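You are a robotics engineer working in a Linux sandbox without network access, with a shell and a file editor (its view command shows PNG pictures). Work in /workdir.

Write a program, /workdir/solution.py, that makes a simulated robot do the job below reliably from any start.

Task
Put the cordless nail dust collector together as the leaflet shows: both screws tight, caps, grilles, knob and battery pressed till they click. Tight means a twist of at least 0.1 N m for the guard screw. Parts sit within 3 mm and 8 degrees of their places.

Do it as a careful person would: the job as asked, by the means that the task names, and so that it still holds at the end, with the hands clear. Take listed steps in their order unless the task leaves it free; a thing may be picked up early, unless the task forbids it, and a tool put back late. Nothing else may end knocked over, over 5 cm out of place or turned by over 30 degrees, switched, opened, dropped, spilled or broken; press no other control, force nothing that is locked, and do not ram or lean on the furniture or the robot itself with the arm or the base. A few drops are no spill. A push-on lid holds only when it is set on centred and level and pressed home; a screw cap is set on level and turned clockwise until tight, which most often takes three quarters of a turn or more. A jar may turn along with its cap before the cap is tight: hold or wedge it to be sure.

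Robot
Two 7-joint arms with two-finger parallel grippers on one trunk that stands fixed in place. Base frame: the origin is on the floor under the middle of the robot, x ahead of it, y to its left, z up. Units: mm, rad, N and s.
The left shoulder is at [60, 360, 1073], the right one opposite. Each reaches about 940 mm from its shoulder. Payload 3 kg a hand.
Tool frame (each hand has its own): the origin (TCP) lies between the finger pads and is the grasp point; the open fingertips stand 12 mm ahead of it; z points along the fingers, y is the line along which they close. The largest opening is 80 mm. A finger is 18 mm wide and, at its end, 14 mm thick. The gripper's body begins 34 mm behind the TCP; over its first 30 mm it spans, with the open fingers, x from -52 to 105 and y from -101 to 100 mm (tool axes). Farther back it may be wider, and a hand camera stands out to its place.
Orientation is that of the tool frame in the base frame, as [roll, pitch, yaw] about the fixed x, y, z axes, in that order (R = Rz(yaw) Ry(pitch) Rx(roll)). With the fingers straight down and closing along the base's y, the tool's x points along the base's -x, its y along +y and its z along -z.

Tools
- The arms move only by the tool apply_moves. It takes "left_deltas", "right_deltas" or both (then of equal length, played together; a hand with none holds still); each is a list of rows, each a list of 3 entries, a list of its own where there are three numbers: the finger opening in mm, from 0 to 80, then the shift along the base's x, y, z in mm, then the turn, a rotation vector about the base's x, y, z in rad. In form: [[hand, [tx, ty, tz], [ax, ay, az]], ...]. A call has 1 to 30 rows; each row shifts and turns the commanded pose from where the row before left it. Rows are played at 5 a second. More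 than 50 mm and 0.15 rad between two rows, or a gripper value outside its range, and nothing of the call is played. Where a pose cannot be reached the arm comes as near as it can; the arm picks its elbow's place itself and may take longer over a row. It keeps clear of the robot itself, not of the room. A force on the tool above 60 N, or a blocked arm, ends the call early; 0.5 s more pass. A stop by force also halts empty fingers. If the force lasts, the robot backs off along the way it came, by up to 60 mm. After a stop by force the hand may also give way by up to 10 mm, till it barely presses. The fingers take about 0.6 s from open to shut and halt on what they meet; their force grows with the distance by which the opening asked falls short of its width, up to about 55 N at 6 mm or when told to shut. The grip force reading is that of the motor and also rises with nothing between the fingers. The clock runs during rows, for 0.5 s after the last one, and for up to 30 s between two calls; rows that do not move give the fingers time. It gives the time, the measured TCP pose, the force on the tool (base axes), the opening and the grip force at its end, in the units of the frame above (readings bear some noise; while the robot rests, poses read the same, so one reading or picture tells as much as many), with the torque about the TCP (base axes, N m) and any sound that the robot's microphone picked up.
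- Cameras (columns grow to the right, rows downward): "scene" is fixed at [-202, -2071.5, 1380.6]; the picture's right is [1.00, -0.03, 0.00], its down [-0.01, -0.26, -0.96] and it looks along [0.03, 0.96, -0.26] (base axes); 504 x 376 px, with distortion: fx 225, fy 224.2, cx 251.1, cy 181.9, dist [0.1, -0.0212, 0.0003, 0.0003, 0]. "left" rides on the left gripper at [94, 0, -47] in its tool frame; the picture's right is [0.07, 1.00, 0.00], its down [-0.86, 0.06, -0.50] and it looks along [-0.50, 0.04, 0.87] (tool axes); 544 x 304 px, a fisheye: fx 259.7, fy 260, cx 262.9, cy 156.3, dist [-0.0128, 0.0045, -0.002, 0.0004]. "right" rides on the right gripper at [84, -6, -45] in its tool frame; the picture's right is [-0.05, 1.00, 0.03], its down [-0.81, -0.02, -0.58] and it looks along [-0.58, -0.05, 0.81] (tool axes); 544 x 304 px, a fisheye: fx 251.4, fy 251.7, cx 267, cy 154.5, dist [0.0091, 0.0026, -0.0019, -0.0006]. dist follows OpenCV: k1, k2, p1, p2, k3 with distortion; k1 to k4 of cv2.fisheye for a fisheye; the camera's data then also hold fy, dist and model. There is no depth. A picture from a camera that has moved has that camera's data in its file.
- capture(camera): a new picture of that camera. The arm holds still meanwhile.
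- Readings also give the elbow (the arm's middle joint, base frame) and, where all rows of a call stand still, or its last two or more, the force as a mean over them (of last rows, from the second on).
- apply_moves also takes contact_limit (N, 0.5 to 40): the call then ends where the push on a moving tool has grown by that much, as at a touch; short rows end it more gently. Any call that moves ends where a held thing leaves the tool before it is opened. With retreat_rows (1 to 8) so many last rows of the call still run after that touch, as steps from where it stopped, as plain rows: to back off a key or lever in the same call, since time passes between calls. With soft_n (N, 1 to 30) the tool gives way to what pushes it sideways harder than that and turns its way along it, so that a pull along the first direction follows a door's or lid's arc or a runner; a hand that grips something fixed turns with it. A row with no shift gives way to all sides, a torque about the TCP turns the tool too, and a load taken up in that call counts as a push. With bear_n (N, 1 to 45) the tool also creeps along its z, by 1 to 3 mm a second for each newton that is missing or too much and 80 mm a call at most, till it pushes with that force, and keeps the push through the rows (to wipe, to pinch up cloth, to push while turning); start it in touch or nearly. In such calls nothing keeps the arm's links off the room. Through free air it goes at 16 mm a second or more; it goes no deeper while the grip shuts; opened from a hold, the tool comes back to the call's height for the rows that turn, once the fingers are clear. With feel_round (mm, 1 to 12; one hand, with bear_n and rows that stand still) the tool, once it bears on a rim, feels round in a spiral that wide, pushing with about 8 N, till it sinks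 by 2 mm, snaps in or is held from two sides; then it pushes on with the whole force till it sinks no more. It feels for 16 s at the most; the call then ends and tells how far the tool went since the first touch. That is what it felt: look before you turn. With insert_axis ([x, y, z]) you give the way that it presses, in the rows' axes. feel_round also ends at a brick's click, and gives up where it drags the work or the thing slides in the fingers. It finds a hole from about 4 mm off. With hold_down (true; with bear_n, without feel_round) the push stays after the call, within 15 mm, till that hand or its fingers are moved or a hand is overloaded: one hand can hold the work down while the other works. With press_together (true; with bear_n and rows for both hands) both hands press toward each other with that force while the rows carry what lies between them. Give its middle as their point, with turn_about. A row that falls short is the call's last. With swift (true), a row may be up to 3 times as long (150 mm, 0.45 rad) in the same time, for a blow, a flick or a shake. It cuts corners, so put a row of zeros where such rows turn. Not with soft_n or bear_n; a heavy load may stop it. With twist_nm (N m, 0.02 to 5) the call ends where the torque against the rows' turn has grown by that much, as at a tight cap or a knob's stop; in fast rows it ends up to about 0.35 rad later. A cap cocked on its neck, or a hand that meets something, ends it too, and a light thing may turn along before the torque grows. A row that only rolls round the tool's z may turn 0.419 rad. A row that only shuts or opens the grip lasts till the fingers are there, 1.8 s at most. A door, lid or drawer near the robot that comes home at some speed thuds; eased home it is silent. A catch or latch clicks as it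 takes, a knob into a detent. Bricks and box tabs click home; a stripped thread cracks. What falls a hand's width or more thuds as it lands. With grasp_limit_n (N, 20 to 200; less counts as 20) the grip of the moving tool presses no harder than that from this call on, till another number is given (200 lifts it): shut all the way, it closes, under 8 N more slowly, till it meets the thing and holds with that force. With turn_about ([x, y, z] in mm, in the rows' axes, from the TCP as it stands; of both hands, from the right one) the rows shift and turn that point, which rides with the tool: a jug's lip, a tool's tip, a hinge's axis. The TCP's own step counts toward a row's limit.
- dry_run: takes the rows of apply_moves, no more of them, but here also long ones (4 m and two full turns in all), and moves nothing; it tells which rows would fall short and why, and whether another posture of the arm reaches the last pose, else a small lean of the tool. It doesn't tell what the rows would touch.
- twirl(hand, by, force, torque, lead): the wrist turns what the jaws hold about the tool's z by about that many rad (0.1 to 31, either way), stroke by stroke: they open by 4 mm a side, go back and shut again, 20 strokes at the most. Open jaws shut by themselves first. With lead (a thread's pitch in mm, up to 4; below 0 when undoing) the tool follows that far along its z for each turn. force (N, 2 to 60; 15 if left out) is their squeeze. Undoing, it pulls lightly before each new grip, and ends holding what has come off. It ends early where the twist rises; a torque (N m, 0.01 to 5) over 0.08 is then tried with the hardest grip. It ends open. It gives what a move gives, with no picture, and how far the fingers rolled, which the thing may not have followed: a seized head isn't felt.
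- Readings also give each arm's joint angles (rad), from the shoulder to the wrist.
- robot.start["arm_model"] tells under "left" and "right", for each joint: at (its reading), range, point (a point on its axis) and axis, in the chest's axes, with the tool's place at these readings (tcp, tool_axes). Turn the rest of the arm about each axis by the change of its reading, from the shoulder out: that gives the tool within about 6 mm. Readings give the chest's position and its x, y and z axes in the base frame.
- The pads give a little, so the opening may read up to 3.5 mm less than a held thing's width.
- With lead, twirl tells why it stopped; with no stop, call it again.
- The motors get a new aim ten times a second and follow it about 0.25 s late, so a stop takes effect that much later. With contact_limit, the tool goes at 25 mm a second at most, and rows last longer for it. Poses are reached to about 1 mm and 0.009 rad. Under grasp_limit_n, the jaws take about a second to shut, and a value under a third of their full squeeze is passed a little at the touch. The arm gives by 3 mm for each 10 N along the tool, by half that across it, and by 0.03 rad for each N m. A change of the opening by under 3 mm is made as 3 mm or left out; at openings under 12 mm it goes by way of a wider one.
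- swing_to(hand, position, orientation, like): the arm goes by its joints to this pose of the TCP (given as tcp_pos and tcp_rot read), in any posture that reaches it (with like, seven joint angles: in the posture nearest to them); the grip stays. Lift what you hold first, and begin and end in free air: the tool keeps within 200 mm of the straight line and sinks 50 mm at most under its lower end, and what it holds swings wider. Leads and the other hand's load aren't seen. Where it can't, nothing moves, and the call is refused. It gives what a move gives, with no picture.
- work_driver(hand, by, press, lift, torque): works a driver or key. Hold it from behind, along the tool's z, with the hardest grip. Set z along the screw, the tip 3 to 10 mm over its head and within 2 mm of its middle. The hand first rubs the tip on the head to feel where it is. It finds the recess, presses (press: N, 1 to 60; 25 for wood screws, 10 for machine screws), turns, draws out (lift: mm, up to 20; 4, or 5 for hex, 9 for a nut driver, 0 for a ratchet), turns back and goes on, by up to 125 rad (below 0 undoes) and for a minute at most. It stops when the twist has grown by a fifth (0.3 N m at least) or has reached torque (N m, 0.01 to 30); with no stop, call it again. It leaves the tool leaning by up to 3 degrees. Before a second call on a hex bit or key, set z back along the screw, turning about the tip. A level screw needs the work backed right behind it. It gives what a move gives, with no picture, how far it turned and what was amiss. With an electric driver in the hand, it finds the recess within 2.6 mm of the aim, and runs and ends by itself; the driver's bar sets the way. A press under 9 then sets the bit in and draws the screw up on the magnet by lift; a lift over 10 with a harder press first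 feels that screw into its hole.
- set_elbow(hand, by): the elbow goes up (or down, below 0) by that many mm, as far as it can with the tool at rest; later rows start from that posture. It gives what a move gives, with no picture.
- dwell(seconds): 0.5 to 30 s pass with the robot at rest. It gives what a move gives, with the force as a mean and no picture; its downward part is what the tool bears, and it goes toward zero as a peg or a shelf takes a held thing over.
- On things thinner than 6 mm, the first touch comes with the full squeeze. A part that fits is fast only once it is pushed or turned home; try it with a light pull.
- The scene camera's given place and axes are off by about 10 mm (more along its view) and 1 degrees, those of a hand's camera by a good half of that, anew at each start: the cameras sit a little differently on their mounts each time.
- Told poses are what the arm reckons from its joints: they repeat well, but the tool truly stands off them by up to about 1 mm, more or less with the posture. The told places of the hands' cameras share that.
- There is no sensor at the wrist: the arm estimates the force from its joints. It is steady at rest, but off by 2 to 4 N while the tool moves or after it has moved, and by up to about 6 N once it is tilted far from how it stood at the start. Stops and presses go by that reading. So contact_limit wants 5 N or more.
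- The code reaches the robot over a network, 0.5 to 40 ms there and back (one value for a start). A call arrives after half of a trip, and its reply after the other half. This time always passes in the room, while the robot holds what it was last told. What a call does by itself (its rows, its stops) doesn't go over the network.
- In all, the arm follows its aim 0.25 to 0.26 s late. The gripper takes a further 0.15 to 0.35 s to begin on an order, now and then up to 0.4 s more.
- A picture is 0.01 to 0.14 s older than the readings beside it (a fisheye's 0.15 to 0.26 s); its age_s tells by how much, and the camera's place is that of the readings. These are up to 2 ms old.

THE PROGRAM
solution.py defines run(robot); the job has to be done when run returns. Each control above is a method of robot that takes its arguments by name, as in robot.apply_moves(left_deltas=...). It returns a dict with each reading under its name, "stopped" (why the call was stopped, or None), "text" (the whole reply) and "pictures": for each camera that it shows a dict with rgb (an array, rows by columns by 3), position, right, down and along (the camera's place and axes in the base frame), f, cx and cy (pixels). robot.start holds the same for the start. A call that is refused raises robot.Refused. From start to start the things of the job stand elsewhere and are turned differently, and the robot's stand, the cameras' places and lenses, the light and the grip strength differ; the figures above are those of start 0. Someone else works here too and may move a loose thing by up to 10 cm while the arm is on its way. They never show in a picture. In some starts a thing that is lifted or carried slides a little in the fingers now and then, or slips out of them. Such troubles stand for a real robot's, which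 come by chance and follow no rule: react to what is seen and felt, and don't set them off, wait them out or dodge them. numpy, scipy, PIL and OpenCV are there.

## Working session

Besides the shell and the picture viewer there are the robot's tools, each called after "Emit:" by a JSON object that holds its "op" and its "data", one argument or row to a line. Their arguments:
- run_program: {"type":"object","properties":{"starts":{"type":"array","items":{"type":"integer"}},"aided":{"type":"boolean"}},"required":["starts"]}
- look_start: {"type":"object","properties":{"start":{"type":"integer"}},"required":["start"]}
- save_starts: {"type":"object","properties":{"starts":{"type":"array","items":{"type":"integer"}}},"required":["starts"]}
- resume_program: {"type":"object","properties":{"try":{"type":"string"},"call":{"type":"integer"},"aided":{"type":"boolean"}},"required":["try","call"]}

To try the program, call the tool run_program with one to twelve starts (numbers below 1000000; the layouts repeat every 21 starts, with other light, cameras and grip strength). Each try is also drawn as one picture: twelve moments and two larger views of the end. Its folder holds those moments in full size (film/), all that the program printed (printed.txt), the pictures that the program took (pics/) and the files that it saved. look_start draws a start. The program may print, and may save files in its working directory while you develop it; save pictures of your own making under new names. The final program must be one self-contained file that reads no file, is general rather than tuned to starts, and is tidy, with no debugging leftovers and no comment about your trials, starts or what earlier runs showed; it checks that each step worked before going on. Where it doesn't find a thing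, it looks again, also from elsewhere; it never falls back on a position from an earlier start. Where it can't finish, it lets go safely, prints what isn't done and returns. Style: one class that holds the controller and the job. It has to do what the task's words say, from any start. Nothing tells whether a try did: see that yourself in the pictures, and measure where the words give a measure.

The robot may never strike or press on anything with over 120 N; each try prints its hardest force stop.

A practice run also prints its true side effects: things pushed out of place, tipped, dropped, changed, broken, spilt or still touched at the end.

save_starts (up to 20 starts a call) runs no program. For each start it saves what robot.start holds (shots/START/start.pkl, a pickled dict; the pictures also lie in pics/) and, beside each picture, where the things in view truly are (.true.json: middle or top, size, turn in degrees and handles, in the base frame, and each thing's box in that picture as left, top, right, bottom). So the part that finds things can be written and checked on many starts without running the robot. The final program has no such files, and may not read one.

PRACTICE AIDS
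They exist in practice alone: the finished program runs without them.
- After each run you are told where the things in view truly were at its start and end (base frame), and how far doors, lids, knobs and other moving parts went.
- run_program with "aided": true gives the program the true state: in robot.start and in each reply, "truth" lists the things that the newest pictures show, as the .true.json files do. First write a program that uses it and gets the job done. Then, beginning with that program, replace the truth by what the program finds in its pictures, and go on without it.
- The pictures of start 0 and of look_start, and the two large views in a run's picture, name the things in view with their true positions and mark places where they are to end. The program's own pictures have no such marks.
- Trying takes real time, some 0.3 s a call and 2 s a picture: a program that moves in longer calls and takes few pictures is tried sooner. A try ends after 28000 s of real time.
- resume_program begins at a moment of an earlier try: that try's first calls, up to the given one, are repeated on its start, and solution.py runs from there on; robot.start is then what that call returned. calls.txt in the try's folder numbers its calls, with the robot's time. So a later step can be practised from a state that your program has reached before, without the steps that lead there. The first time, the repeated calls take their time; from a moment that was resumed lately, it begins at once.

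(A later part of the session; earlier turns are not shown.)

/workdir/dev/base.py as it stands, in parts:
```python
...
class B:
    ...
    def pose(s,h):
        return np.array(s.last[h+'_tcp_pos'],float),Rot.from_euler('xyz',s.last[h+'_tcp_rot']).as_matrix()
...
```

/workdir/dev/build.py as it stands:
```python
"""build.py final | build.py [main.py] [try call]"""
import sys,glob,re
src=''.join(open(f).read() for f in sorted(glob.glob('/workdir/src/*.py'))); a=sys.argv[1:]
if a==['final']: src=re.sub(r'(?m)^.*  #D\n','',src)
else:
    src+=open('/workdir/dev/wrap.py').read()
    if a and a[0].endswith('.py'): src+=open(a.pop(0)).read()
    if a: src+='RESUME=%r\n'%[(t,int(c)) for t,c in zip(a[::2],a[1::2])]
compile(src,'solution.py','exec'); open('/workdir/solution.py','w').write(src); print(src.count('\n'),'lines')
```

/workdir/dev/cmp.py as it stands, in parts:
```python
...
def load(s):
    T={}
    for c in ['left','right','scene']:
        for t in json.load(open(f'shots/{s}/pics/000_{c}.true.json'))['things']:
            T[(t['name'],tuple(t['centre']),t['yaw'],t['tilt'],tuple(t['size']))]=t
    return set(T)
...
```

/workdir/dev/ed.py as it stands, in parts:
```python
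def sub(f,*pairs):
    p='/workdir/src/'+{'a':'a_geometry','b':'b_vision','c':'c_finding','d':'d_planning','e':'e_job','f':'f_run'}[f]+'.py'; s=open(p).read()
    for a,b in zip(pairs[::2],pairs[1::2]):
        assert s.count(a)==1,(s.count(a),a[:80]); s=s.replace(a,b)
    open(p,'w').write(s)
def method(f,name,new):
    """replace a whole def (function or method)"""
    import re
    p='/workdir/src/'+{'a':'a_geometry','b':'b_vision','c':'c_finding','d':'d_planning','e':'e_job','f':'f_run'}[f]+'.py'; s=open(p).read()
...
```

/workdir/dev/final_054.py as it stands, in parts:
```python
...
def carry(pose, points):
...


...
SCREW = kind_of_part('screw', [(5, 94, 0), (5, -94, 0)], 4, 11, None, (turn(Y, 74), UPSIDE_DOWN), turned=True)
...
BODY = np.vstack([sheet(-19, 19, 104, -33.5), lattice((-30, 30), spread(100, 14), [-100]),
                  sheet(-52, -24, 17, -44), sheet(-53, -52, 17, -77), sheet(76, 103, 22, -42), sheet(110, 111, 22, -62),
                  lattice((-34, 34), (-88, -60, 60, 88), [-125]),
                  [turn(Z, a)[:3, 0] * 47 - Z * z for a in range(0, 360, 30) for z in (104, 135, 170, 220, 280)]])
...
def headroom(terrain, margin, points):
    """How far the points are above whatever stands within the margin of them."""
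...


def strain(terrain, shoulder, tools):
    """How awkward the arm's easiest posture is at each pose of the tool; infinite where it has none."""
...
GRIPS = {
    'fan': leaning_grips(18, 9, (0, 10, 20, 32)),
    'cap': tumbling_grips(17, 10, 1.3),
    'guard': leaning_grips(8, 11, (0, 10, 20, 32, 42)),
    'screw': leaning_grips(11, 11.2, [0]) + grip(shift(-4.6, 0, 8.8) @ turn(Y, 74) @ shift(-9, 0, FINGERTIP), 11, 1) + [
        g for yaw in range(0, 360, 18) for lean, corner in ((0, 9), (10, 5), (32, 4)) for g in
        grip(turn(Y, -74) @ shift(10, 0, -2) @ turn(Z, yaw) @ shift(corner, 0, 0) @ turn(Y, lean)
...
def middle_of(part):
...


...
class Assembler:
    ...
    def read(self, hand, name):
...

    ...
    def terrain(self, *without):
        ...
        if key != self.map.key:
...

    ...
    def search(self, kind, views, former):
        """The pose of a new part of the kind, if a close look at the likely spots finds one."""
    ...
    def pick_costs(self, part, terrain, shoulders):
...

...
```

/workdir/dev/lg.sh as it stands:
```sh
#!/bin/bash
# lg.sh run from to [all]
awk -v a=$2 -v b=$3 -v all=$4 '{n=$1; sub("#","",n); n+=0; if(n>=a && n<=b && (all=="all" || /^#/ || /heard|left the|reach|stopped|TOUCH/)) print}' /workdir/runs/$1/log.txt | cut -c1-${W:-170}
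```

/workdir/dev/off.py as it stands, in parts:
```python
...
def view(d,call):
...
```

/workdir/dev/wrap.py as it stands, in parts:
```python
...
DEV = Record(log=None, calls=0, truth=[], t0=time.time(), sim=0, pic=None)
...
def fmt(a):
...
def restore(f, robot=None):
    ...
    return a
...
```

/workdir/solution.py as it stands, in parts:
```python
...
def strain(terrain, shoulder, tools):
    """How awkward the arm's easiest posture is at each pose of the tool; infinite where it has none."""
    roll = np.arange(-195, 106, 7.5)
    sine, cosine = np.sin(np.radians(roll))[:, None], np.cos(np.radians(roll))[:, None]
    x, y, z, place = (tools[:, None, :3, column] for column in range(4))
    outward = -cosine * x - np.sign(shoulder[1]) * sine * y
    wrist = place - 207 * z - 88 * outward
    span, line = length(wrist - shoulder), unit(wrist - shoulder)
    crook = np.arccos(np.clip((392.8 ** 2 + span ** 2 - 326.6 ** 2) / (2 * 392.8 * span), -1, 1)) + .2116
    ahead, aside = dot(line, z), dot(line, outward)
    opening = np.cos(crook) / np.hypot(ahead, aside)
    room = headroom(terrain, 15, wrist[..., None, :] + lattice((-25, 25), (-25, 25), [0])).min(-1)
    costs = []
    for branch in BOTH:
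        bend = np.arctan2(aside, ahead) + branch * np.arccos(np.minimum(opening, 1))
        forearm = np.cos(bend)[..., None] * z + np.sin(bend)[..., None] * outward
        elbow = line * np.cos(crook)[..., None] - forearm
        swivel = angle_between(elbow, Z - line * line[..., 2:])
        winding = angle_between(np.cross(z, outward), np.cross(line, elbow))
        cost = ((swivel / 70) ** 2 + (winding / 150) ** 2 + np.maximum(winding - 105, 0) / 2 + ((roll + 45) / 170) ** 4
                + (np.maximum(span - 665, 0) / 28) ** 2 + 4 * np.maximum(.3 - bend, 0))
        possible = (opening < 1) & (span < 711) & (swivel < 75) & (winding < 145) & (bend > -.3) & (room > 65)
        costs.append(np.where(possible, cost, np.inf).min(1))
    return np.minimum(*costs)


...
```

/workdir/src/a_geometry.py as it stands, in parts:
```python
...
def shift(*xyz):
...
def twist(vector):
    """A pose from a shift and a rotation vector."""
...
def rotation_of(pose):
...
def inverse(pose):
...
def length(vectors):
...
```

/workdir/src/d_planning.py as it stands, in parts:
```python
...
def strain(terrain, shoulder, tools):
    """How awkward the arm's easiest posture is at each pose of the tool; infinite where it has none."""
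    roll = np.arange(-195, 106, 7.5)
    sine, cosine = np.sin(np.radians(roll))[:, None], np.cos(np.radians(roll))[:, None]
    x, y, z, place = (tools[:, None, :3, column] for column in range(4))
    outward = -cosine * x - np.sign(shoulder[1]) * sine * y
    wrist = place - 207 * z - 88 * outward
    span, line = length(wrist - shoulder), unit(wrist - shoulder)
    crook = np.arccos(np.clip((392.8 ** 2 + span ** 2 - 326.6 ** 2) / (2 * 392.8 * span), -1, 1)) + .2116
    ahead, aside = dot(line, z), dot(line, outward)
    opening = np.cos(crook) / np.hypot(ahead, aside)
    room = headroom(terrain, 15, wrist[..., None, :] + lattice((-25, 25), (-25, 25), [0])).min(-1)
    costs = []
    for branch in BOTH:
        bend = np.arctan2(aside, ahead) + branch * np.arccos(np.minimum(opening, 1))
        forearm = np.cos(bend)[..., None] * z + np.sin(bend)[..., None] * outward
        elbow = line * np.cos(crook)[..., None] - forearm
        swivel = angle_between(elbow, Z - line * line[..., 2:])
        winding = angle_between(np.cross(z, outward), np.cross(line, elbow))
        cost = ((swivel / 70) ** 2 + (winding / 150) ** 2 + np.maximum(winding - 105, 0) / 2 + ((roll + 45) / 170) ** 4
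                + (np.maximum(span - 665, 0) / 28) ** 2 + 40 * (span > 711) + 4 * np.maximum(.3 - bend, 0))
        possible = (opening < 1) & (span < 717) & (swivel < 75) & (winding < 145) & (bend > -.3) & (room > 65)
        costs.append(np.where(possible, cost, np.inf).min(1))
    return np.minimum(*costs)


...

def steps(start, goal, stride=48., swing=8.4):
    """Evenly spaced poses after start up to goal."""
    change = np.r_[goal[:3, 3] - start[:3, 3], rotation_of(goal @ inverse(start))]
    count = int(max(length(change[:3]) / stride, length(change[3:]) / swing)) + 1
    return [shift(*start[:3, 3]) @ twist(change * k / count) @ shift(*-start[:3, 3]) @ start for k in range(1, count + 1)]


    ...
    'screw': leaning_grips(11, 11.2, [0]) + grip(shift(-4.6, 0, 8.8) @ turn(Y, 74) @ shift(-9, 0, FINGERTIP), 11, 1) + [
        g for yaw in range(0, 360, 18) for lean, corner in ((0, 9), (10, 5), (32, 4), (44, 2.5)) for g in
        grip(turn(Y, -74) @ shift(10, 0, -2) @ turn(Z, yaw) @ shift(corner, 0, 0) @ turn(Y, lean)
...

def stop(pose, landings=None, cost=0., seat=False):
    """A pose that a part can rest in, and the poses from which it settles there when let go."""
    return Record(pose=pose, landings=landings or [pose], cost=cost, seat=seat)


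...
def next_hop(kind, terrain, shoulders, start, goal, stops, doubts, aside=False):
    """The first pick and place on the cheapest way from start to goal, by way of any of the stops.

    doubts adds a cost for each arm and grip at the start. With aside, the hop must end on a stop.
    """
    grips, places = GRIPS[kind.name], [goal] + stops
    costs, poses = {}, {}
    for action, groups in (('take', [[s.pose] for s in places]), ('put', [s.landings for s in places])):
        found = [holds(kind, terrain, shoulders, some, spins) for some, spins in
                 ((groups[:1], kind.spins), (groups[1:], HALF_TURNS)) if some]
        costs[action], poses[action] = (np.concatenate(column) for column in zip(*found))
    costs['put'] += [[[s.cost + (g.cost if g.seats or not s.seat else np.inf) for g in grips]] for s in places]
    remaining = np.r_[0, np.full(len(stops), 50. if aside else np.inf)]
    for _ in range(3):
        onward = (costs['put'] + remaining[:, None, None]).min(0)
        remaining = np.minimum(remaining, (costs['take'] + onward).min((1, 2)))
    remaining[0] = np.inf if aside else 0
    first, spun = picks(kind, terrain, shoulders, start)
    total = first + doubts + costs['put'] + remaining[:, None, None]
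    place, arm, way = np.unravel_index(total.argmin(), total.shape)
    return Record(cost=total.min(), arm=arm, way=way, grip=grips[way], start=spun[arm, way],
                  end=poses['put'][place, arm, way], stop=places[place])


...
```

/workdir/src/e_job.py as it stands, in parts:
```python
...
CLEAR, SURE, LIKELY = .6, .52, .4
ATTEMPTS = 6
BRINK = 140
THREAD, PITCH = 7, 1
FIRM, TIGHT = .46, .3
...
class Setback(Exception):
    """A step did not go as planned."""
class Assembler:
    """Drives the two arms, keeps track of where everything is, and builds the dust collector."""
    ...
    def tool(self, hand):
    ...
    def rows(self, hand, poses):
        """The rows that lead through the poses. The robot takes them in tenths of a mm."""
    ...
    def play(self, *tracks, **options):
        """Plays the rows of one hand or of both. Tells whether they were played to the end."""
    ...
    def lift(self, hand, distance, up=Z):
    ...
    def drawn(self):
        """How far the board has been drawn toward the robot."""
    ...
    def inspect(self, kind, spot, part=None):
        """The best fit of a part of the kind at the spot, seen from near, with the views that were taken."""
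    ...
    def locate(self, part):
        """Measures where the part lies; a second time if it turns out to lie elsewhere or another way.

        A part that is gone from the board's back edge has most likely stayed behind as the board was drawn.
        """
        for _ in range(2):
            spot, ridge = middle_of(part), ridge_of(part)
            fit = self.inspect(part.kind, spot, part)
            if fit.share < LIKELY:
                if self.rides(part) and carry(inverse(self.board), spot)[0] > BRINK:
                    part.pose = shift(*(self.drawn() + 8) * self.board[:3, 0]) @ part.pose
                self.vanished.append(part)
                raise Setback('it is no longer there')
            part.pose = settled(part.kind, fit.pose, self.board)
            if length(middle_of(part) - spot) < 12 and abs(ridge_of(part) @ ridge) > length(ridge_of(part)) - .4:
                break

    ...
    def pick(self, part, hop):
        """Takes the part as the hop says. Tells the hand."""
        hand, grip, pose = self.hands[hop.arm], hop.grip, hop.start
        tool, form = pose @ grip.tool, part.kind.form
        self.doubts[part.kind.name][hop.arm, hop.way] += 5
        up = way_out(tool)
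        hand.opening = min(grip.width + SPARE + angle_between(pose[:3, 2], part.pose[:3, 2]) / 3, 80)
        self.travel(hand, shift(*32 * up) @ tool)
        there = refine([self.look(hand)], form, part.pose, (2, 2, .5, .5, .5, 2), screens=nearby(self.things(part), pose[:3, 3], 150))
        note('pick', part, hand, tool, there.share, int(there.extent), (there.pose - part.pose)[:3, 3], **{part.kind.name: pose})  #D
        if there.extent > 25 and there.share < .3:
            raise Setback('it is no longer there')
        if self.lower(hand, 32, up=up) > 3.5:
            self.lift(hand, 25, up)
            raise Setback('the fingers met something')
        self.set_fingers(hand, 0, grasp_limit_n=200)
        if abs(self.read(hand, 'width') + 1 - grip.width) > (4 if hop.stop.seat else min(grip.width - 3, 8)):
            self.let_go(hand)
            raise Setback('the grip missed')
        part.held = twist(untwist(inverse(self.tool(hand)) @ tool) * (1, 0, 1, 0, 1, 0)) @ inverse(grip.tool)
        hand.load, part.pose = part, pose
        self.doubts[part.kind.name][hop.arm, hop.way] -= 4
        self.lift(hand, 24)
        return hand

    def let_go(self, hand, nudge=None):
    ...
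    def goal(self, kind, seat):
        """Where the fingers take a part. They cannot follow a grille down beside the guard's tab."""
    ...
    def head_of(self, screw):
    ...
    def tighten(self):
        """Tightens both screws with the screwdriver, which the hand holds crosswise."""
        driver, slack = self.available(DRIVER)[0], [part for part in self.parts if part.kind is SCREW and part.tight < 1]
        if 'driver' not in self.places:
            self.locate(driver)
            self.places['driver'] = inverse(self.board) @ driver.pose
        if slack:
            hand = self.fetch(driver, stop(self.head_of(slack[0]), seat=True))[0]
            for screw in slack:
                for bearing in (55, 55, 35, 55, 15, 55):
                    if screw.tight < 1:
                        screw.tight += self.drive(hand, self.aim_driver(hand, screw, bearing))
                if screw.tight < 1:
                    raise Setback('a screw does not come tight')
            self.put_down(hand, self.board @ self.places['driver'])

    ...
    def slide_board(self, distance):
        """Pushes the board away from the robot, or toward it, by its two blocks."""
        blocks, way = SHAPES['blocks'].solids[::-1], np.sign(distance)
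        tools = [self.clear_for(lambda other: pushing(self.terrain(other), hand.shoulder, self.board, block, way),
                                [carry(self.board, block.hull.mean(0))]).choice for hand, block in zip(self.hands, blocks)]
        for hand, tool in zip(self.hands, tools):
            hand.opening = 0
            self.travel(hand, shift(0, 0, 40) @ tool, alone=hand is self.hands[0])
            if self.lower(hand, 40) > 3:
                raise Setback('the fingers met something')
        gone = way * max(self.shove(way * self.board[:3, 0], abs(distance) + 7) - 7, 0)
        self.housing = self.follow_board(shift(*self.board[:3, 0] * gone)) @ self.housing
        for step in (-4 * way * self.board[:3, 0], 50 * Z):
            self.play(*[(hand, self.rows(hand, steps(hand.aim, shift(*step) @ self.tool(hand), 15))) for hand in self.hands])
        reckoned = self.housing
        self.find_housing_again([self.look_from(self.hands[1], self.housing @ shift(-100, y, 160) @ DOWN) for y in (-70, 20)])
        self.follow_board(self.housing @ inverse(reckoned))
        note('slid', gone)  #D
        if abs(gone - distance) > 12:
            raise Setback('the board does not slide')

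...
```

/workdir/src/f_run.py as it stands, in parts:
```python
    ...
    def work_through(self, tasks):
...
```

View /workdir/v/a.png

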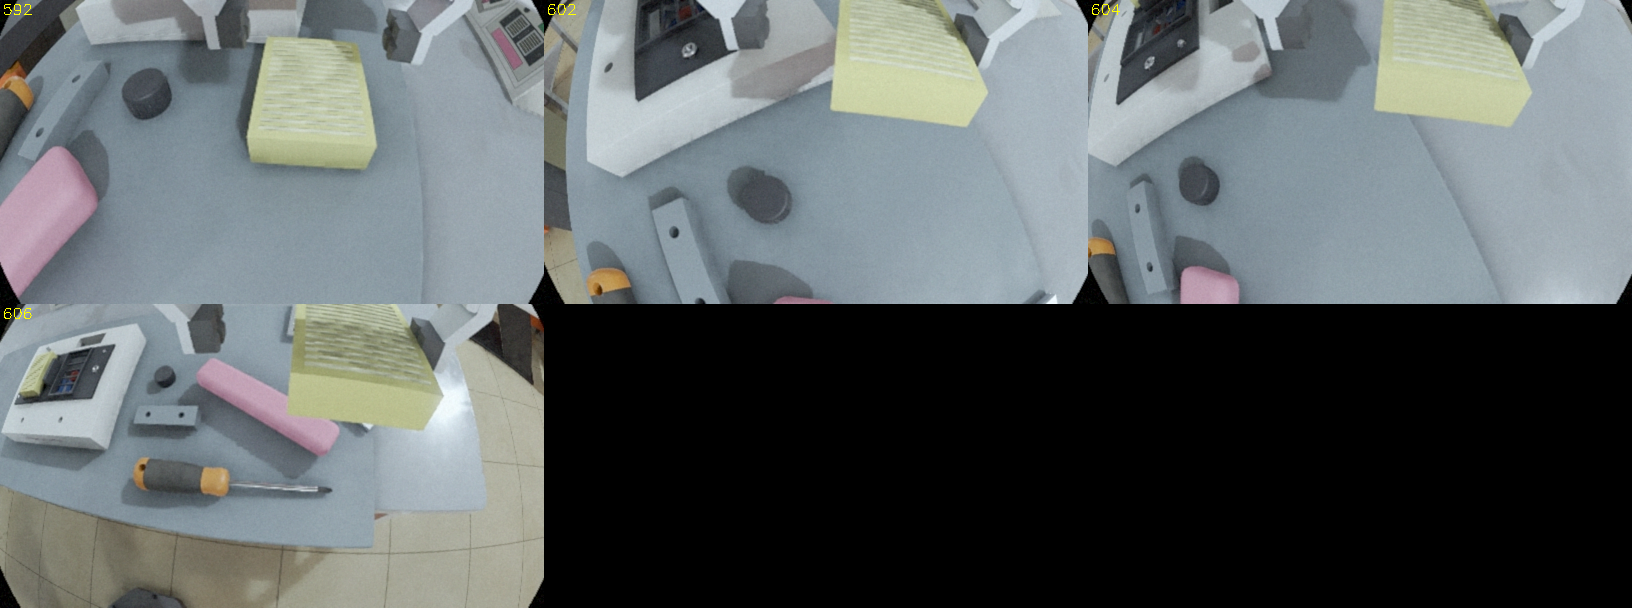

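```bash
cd /workdir && cat > /tmp/e4.py <<'E'
exec(open('/workdir/dev/ed.py').read())
import re
old=re.search(r'    def shove\(.*?return gone\n',open('/workdir/dev/final_054.py').read(),re.S)[0]
method('e','shove',old)
method('e','locate',re.search(r'    def locate\(.*?break\n',open('/workdir/dev/final_054.py').read(),re.S)[0])
sub('d',"((0, 9), (10, 5), (32, 4), (44, 2.5))","((0, 9), (10, 5), (32, 4))")
E
python3 /tmp/e4.py; cat > dev/t58.py <<'E'
exec(open('/workdir/dev/off.py').read())
for r in ('056_start69','056_start27','056_start90','051_start48','052_start55','047_start23','045_start19'):
    d='/workdir/runs/'+r; m=re.search(r'#(\d+) ===== draw',open(d+'/log.txt').read()); a=restore(d+'/ck%04d.pk'%int(m[1]))
    p=max((p for p in a.parts if p.kind is SCREW),key=lambda p:middle_of(p)[0]); T=a.terrain(p); G=GRIPS['screw']
    print(r,middle_of(p),p.pose[:3,2],a.pick_costs(p,T,a.shoulders))
    tools=np.array([p.pose@s@g.tool for s in SCREW.spins for g in G]); W=np.array([g.width for s in SCREW.spins for g in G])
    st=strain(T,a.shoulders[1],tools); ok=np.isfinite(st)&(np.abs(tools[:,2,1])<.1)&(tools[:,2,2]<-.5)
    for t,w,s in list(zip(tools[ok],W[ok],st[ok]))[:4]:
        b=carry(t,BODY); print('   ',fmt(t),'w%.0f strain %.0f'%(w,s),[round(float(headroom(T,m,b).min()),1) for m in (0,2,4,6)],BODY[headroom(T,6,b).argmin()])
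E
python3 dev/t58.py
```

```text
056_start69 [871.7 -44.7 744.2] [-0.8  -0.54  0.28] [inf inf]
    <[867. -48. 755.] [ 18. -27.] -146> w11 strain 3 [-17.0, -17.0, -17.0, -17.0] [-52.   -8.5 -44. ]
    <[867. -48. 755.] [ 18. -27.] 34> w11 strain 2 [-45.7, -45.7, -45.7, -45.7] [103. -22. -42.]
    <[868. -49. 755.] [ 25. -20.] 52> w13 strain 43 [-45.7, -45.7, -45.7, -45.7] [103.   -4.4 -42. ]
    <[866. -46. 755.] [ -1. -32.] 178> w14 strain 43 [-17.0, -17.0, -17.0, -17.0] [-52.  17. -44.]
056_start27 [872.12 -46.18 744.62] [-0.8  -0.54  0.28] [inf inf]
    <[867. -49. 756.] [ 18. -27.] -146> w11 strain 3 [-17.0, -17.0, -17.0, -17.0] [-52.   -8.5 -44. ]
    <[867. -49. 756.] [ 18. -27.] 34> w11 strain 2 [-45.7, -45.7, -45.7, -45.7] [103. -22. -42.]
    <[868. -50. 756.] [ 25. -20.] 52> w13 strain 43 [-45.7, -45.7, -45.7, -45.7] [103.   -4.4 -42. ]
    <[867. -48. 756.] [ -1. -32.] 178> w14 strain 43 [-17.0, -17.0, -17.0, -17.0] [-52.  17. -44.]
056_start90 [870.88 -44.14 744.4 ] [-0.81 -0.52  0.28] [inf inf]
    <[866. -47. 756.] [ 17. -27.] -147> w11 strain 3 [-17.0, -17.0, -17.0, -17.0] [-52.   0. -44.]
    <[866. -47. 756.] [ 17. -27.] 33> w11 strain 2 [-45.7, -45.7, -45.7, -45.7] [103. -22. -42.]
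    <[867. -48. 756.] [ 25. -20.] 51> w13 strain 43 [-45.7, -45.7, -45.7, -45.7] [103.  -13.2 -42. ]
    <[866. -45. 756.] [ -2. -32.] 177> w14 strain 43 [-17.0, -17.0, -17.0, -17.0] [-52.  17. -44.]
051_start48 [871.41 -46.19 744.35] [-0.86 -0.42  0.28] [inf inf]
    <[866. -49. 756.] [ 14. -29.] -154> w11 strain 3 [-17.0, -17.0, -17.0, -17.0] [-52.    8.5 -44. ]
    <[866. -49. 756.] [ 14. -29.] 26> w11 strain 2 [-45.7, -45.7, -45.7, -45.7] [103. -22. -42.]
    <[867. -49. 756.] [ 22. -23.] -136> w13 strain 45 [-8.4, -8.4, -17.0, -17.0] [-52. -17. -44.]
    <[867. -49. 756.] [ 22. -23.] 44> w13 strain 43 [-45.7, -45.7, -45.7, -45.7] [103. -22. -42.]
052_start55 [ 870.98 -539.87  735.61] [-0.46 -0.29  0.84] [ inf 1.89]
    <[ 866. -533.  740.] [-51. -21.] -65> w14 strain 2 [-76.4, -76.4, -76.4, -76.4] [103.  22. -42.]
    <[ 866. -533.  740.] [-51. -21.] 115> w14 strain 2 [-33.4, -33.4, -33.4, -33.4] [-52. -17. -44.]
    <[ 867. -533.  745.] [-31. -12.] -66> w14 strain 2 [-32.1, -32.1, -32.1, -32.1] [103.  22. -42.]
    <[ 867. -533.  745.] [-31. -12.] 114> w14 strain 2 [-2.6, -2.6, -2.6, -2.6] [-52. -17. -44.]
047_start23 [ 872.65 -419.16  730.62] [-0.   -0.34  0.94] [inf inf]
    <[ 871. -414.  742.] [-21.  -7.] -81> w11 strain 44 [-12.3, -12.3, -12.3, -12.3] [103. -22. -42.]
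    <[ 871. -414.  742.] [-21.  -7.] 99> w11 strain 43 [2.0, -0.8, -3.7, -6.6] [ -19.  -104.   -33.5]
    <[ 869. -415.  737.] [-47. -33.] -49> w13 strain 1 [-79.5, -79.5, -80.3, -80.3] [103.  22. -42.]
    <[ 869. -415.  737.] [-47. -33.] 131> w13 strain 1 [-18.4, -19.1, -19.1, -19.1] [-53. -17. -77.]
045_start19 [873.96 -56.41 732.76] [ 0.31 -0.91  0.28] [inf inf]
    <[872. -59. 744.] [  1. -32.] -179> w16 strain 43 [-17.0, -17.0, -17.0, -17.0] [-52.  17. -44.]
    <[872. -59. 744.] [  1. -32.] 1> w16 strain 43 [-40.9, -40.9, -40.9, -45.7] [103. -22. -42.]
    <[872. -60. 744.] [ 10. -30.] -161> w16 strain 3 [-17.0, -17.0, -17.0, -17.0] [-52.  17. -44.]
    <[872. -60. 744.] [ 10. -30.] 19> w16 strain 3 [-45.7, -45.7, -45.7, -45.7] [103. -22. -42.]
```

```bash
cd /workdir && W=330 dev/lg.sh 056_start27 322 372 | grep -v "find \|housing\|board" | cut -c1-330; cat > /tmp/q.py <<'E'
exec(open('/workdir/dev/off.py').read())
v,a=view('056_start27',333); r=a.reading; t=a.tool(a.hands[1]); print(fmt(t),np.degrees(r['right_joint angles']),r['right_elbow'])
import pickle
S=pickle.load(open('/workdir/shots/2/start.pkl','rb'))['arm_model']['right']; print(S.keys() if isinstance(S,dict) else type(S))
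E
python3 /tmp/q.py
```

```text
#327 inspect 1.06 screw@[881. -48. 733.] err[-0.5 -0.8  0.6] t74/74
#331 inspect 0.87 screw@[880. -48. 733.] err[-0.9 -0.8  0.6] t74/74
#331 plan screw 57.48 right 98 [-24. 209. -40.] <[878. -48. 744.] [ -6. -44.] 172> <[586.  77. 756.] [-42. -13.] 107>
#333 pick screw right <[878. -48. 744.] [ -6. -44.] 172> 1.30 72 [ 0.8 -0.4  0. ] screw@[880. -48. 733.] err[-0.9 -0.8  0.6] t74/74
  334 r n7 t734/1382 [885.3 -49.2 769.9] F [ 0. -1. -2.] M-0.11 w19.8/0 conta=8 the right forearm leant on something, up to 79 N|hardest press of base, trunk or arm so far: 78 N||stopped in row 7 (right hand): the arm was blocked (forearm on something outside); the commanded pose is now the measured one
#335 SETBACK the fingers met something
#366 inspect 0.92 screw@[880. -48. 733.] err[-0.9 -0.8  0.6] t74/74
#370 inspect 0.85 screw@[880. -48. 733.] err[-0.9 -1.2  0.6] t74/74
#370 plan screw 57.81 right 106 [-24. 209. -40.] <[878. -50. 744.] [  8. -43.] -170> <[586.  77. 756.] [-36. -26.] 125>
  371 r n9 t844/1526 [879.4 -50.4 783.6] F [ 1. -2. -2.] M0.13 w22.0/0 the right forearm leant on something, up to 29 N|hardest press of base, trunk or arm so far: 78 N||stopped in row 9 (right hand): the arm was blocked (forearm on something outside); the commanded pose is now the measured one
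<[878. -49. 775.] [ -6. -44.] 172> [   5.33   86.4    42.28   42.    -97.69   39.48 -103.99] [372.8, -275.1, 1032.0]
dict_keys(['at', 'range', 'point', 'axis', 'slides', 'tcp', 'tool_axes'])
```

```bash
cd /workdir && grep -l leant runs/*/log.txt; cat > /tmp/e5.py <<'E'
exec(open('/workdir/dev/ed.py').read())
sub('d',"+ 40 * (span > 711) ","","(span < 717)","(span < 711)",
'''def stop(pose, landings=None, cost=0., seat=False):
    """A pose that a part can rest in, and the poses from which it settles there when let go."""
    return Record(pose=pose, landings=landings or [pose], cost=cost, seat=seat)''',
'''def stop(pose, landings=None, cost=0., seat=False, barred=()):
    """A pose that a part can rest in, the poses from which it settles there, and the arms that may not bring it."""
    return Record(pose=pose, landings=landings or [pose], cost=cost, seat=seat, barred=list(barred))''',
"""    remaining = np.r_[0, np.full""","""    costs['put'][0, goal.barred] = np.inf
    remaining = np.r_[0, np.full""")
method('e','shove','''    def together(self, goals, stride):
        """Takes both hands straight to their goals in the same time."""
        count = int(max(length((goal - hand.aim)[:3, 3]) for hand, goal in zip(self.hands, goals)) / stride) + 1
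        self.play(*[(hand, self.rows(hand, between(hand.aim, goal, count))) for hand, goal in zip(self.hands, goals)])

    def shove(self, direction, distance):
        """Pushes with both hands, stopping short of a hard push. Tells how far they got.

        An arm that pushes outward also bears down, so that push is aimed a little upward. A pull begins with
        one long stride, which takes along whatever teeters on the back edge before it falls.
        """
        starts, outward, aimed, gone, pushes = [hand.aim for hand in self.hands], direction[0] > 0, 0, 0, [0]
        while gone < distance - 1 and min(pushes[-4:]) < 48 and aimed < distance + 30:
            aimed += min(min((54 - pushes[-1]) / 4, 7) if aimed or outward else 55, distance + 2 - gone)
            self.together(shift(*aimed * direction + .25 * pushes[-1] * outward * Z) @ starts, 12)
            gone = np.mean([(self.tool(hand) - start)[:3, 3] @ direction for hand, start in zip(self.hands, starts)])
            pushes.append(max(length(self.read(hand, 'ft_force') - hand.unloaded) for hand in self.hands))
            if self.reading['stopped']:
                break
        return gone
''')
sub('e',"""            self.play(*[(hand, self.rows(hand, steps(hand.aim, shift(*step) @ self.tool(hand), 15))) for hand in self.hands])
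""","""            self.together([shift(*step) @ self.tool(hand) for hand in self.hands], 15)
""",
'''        """Tightens both screws with the screwdriver, which the hand holds crosswise."""''',
'''        """Tightens both screws with the screwdriver, which the right hand holds crosswise while the left one watches."""''',
"stop(self.head_of(slack[0]), seat=True)","stop(self.head_of(slack[0]), seat=True, barred=[0])",
"""        self.lift(hand, 24)
        return hand
""","""        width = self.read(hand, 'width')
        self.lift(hand, 24)
        if hop.stop.seat and self.read(hand, 'width') < width - 2.5:
            raise Setback('it has slid in the fingers')
        return hand
""",
"""        if fit.share < LIKELY:
            raise Setback('the screwdriver has slid""","""        if fit.share < LIKELY or self.read(hand, 'width') < 29.5:
            raise Setback('the screwdriver has slid""",
"BRINK = 140\n","")
sub('d','''def steps(start, goal, stride=48., swing=8.4):
    """Evenly spaced poses after start up to goal."""
    change = np.r_[goal[:3, 3] - start[:3, 3], rotation_of(goal @ inverse(start))]
    count = int(max(length(change[:3]) / stride, length(change[3:]) / swing)) + 1
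    return [shift(*start[:3, 3]) @ twist(change * k / count) @ shift(*-start[:3, 3]) @ start for k in range(1, count + 1)]
''','''def between(start, goal, count):
    """Evenly spaced poses after start up to goal."""
    change = np.r_[goal[:3, 3] - start[:3, 3], rotation_of(goal @ inverse(start))]
    return [shift(*start[:3, 3]) @ twist(change * k / count) @ shift(*-start[:3, 3]) @ start for k in range(1, count + 1)]


def steps(start, goal, stride=48., swing=8.4):
    count = max(length((goal - start)[:3, 3]) / stride, length(rotation_of(goal @ inverse(start))) / swing)
    return between(start, goal, int(count) + 1)
''')
E
python3 /tmp/e5.py; cat > dev/m_mix.py <<'E'
def MAIN(a):
    a.work_through([('s',a.survey),('c',a.count_parts)])
    def peek(tag):
        a.inspect(SCREW,np.array([850.,-45,740])); print(tag,[(t['centre'],t['yaw']) for t in DEV.truth if t['name']=='guard screw' and t['centre'][1]>-200])
    _sb=a.slide_board
    def sb(d):
        peek('before'); _sb(d); a.inspect(SCREW,np.array([810.,-45,740])); print('after',d,[(t['centre'],t['yaw']) for t in DEV.truth if t['name']=='guard screw' and t['centre'][1]>-200]); _sb(a.drawn())
    Assembler.slide_board=lambda s,d:sb(d)
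    a.work_through([('d',a.draw_board)])
E
python3 dev/build.py dev/m_mix.py; timeout 300 python3 dev/t24.py 6 056_start74:785 2>&1 | cut -c1-260
```

```text
runs/043_start8/log.txt
runs/056_start27/log.txt
2148 lines
6 19s resR4(0,0)> [-90] scrR7(0,74) d1 d1 filR4(0,0)> batR7(45,38)> [89]
056_start74:785 9s driL9(32,32)> d2 d1 batR11(0,0)> batR6(45,45)> [92]
```

```bash
cd /workdir && ls && ls dev && wc -l src/* solution.py && cat dev/m_mix.py
```

```text
dev
pics
runs
shots
solution.py
src
start0
v
a.txt
b.txt
base.py
build.py
cmp.py
collect1.py
dry1.txt
ed.py
fake.py
final_053.py
final_054.py
geo.py
layouts.pk
lg.sh
lst.py
lst2.py
lst3.py
m_collect.py
m_drag.py
m_drv.py
m_mix.py
m_once.py
m_only.py
m_stress.py
m_three.py
meas.py
mont.py
off.py
off_old.py
par.sh
pk.py
screws.pk
sm.sh
stock1.pk
stock1000.pk
stock1001.pk
stock1002.pk
stock1003.pk
stock1004.pk
stock1005.pk
stock1006.pk
stock1007.pk
stock1008.pk
stock1009.pk
stock1010.pk
stock1011.pk
stock1012.pk
stock1013.pk
stock1014.pk
stock1015.pk
stock1016.pk
stock1017.pk
stock1018.pk
stock1019.pk
stock1020.pk
stock1021.pk
stock1022.pk
stock1023.pk
stock1024.pk
stock1025.pk
stock1026.pk
stock1027.pk
stock1028.pk
stock1029.pk
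stock1030.pk
stock1031.pk
stock1032.pk
stock1033.pk
stock1034.pk
stock1035.pk
stock1036.pk
stock1037.pk
stock1038.pk
stock1039.pk
stock1040.pk
stock1041.pk
stock1042.pk
stock1043.pk
stock1044.pk
stock1045.pk
stock1046.pk
stock1047.pk
stock1048.pk
stock1049.pk
stock1050.pk
stock1051.pk
stock1052.pk
stock1053.pk
stock1054.pk
stock1055.pk
stock1056.pk
stock1057.pk
stock1058.pk
stock1059.pk
stock1060.pk
stock1061.pk
stock1062.pk
stock1063.pk
stock1064.pk
stock1065.pk
stock1066.pk
stock1067.pk
stock1068.pk
stock1069.pk
stock1070.pk
stock1071.pk
stock1072.pk
stock1073.pk
stock1074.pk
stock1075.pk
stock1076.pk
stock1077.pk
stock1078.pk
stock1079.pk
stock11003.pk
stock11009.pk
stock11029.pk
stock11038.pk
stock11055.pk
stock11067.pk
stock13.pk
stock15.pk
stock16.pk
stock2.pk
stock20.pk
stock3.pk
stock4.pk
stock5.pk
stock6.pk
stock7.pk
stock99.pk
t1.py
t10.py
t11.py
t12.py
t13.py
t14.py
t15.py
t16.py
t17.py
t18.py
t19.py
t2.py
t20.py
t21.py
t22.py
t23.py
t24.py
t25.py
t26.py
t27.py
t28.py
t29.py
t3.py
t30.py
t31.py
t32.py
t33.py
t34.py
t35.py
t36.py
t37.py
t38.py
t39.py
t4.py
t40.py
t41.py
t42.py
t43.py
t44.py
t45.py
t46.py
t47.py
t48.py
t49.py
t5.py
t50.py
t51.py
t52.py
t53.py
t54.py
t55.py
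t56.py
t57.py
t58.py
t59.py
t6.py
t60.py
t61.py
t7.py
t8.py
t9.py
wrap.py
   224 src/a_geometry.py
   264 src/b_vision.py
   234 src/c_finding.py
   403 src/d_planning.py
   887 src/e_job.py
    56 src/f_run.py
  2148 solution.py
  4216 total
def MAIN(a):
    a.work_through([('s',a.survey),('c',a.count_parts)])
    def peek(tag):
        a.inspect(SCREW,np.array([850.,-45,740])); print(tag,[(t['centre'],t['yaw']) for t in DEV.truth if t['name']=='guard screw' and t['centre'][1]>-200])
    _sb=a.slide_board
    def sb(d):
        peek('before'); _sb(d); a.inspect(SCREW,np.array([810.,-45,740])); print('after',d,[(t['centre'],t['yaw']) for t in DEV.truth if t['name']=='guard screw' and t['centre'][1]>-200]); _sb(a.drawn())
    Assembler.slide_board=lambda s,d:sb(d)
    a.work_through([('d',a.draw_board)])
```

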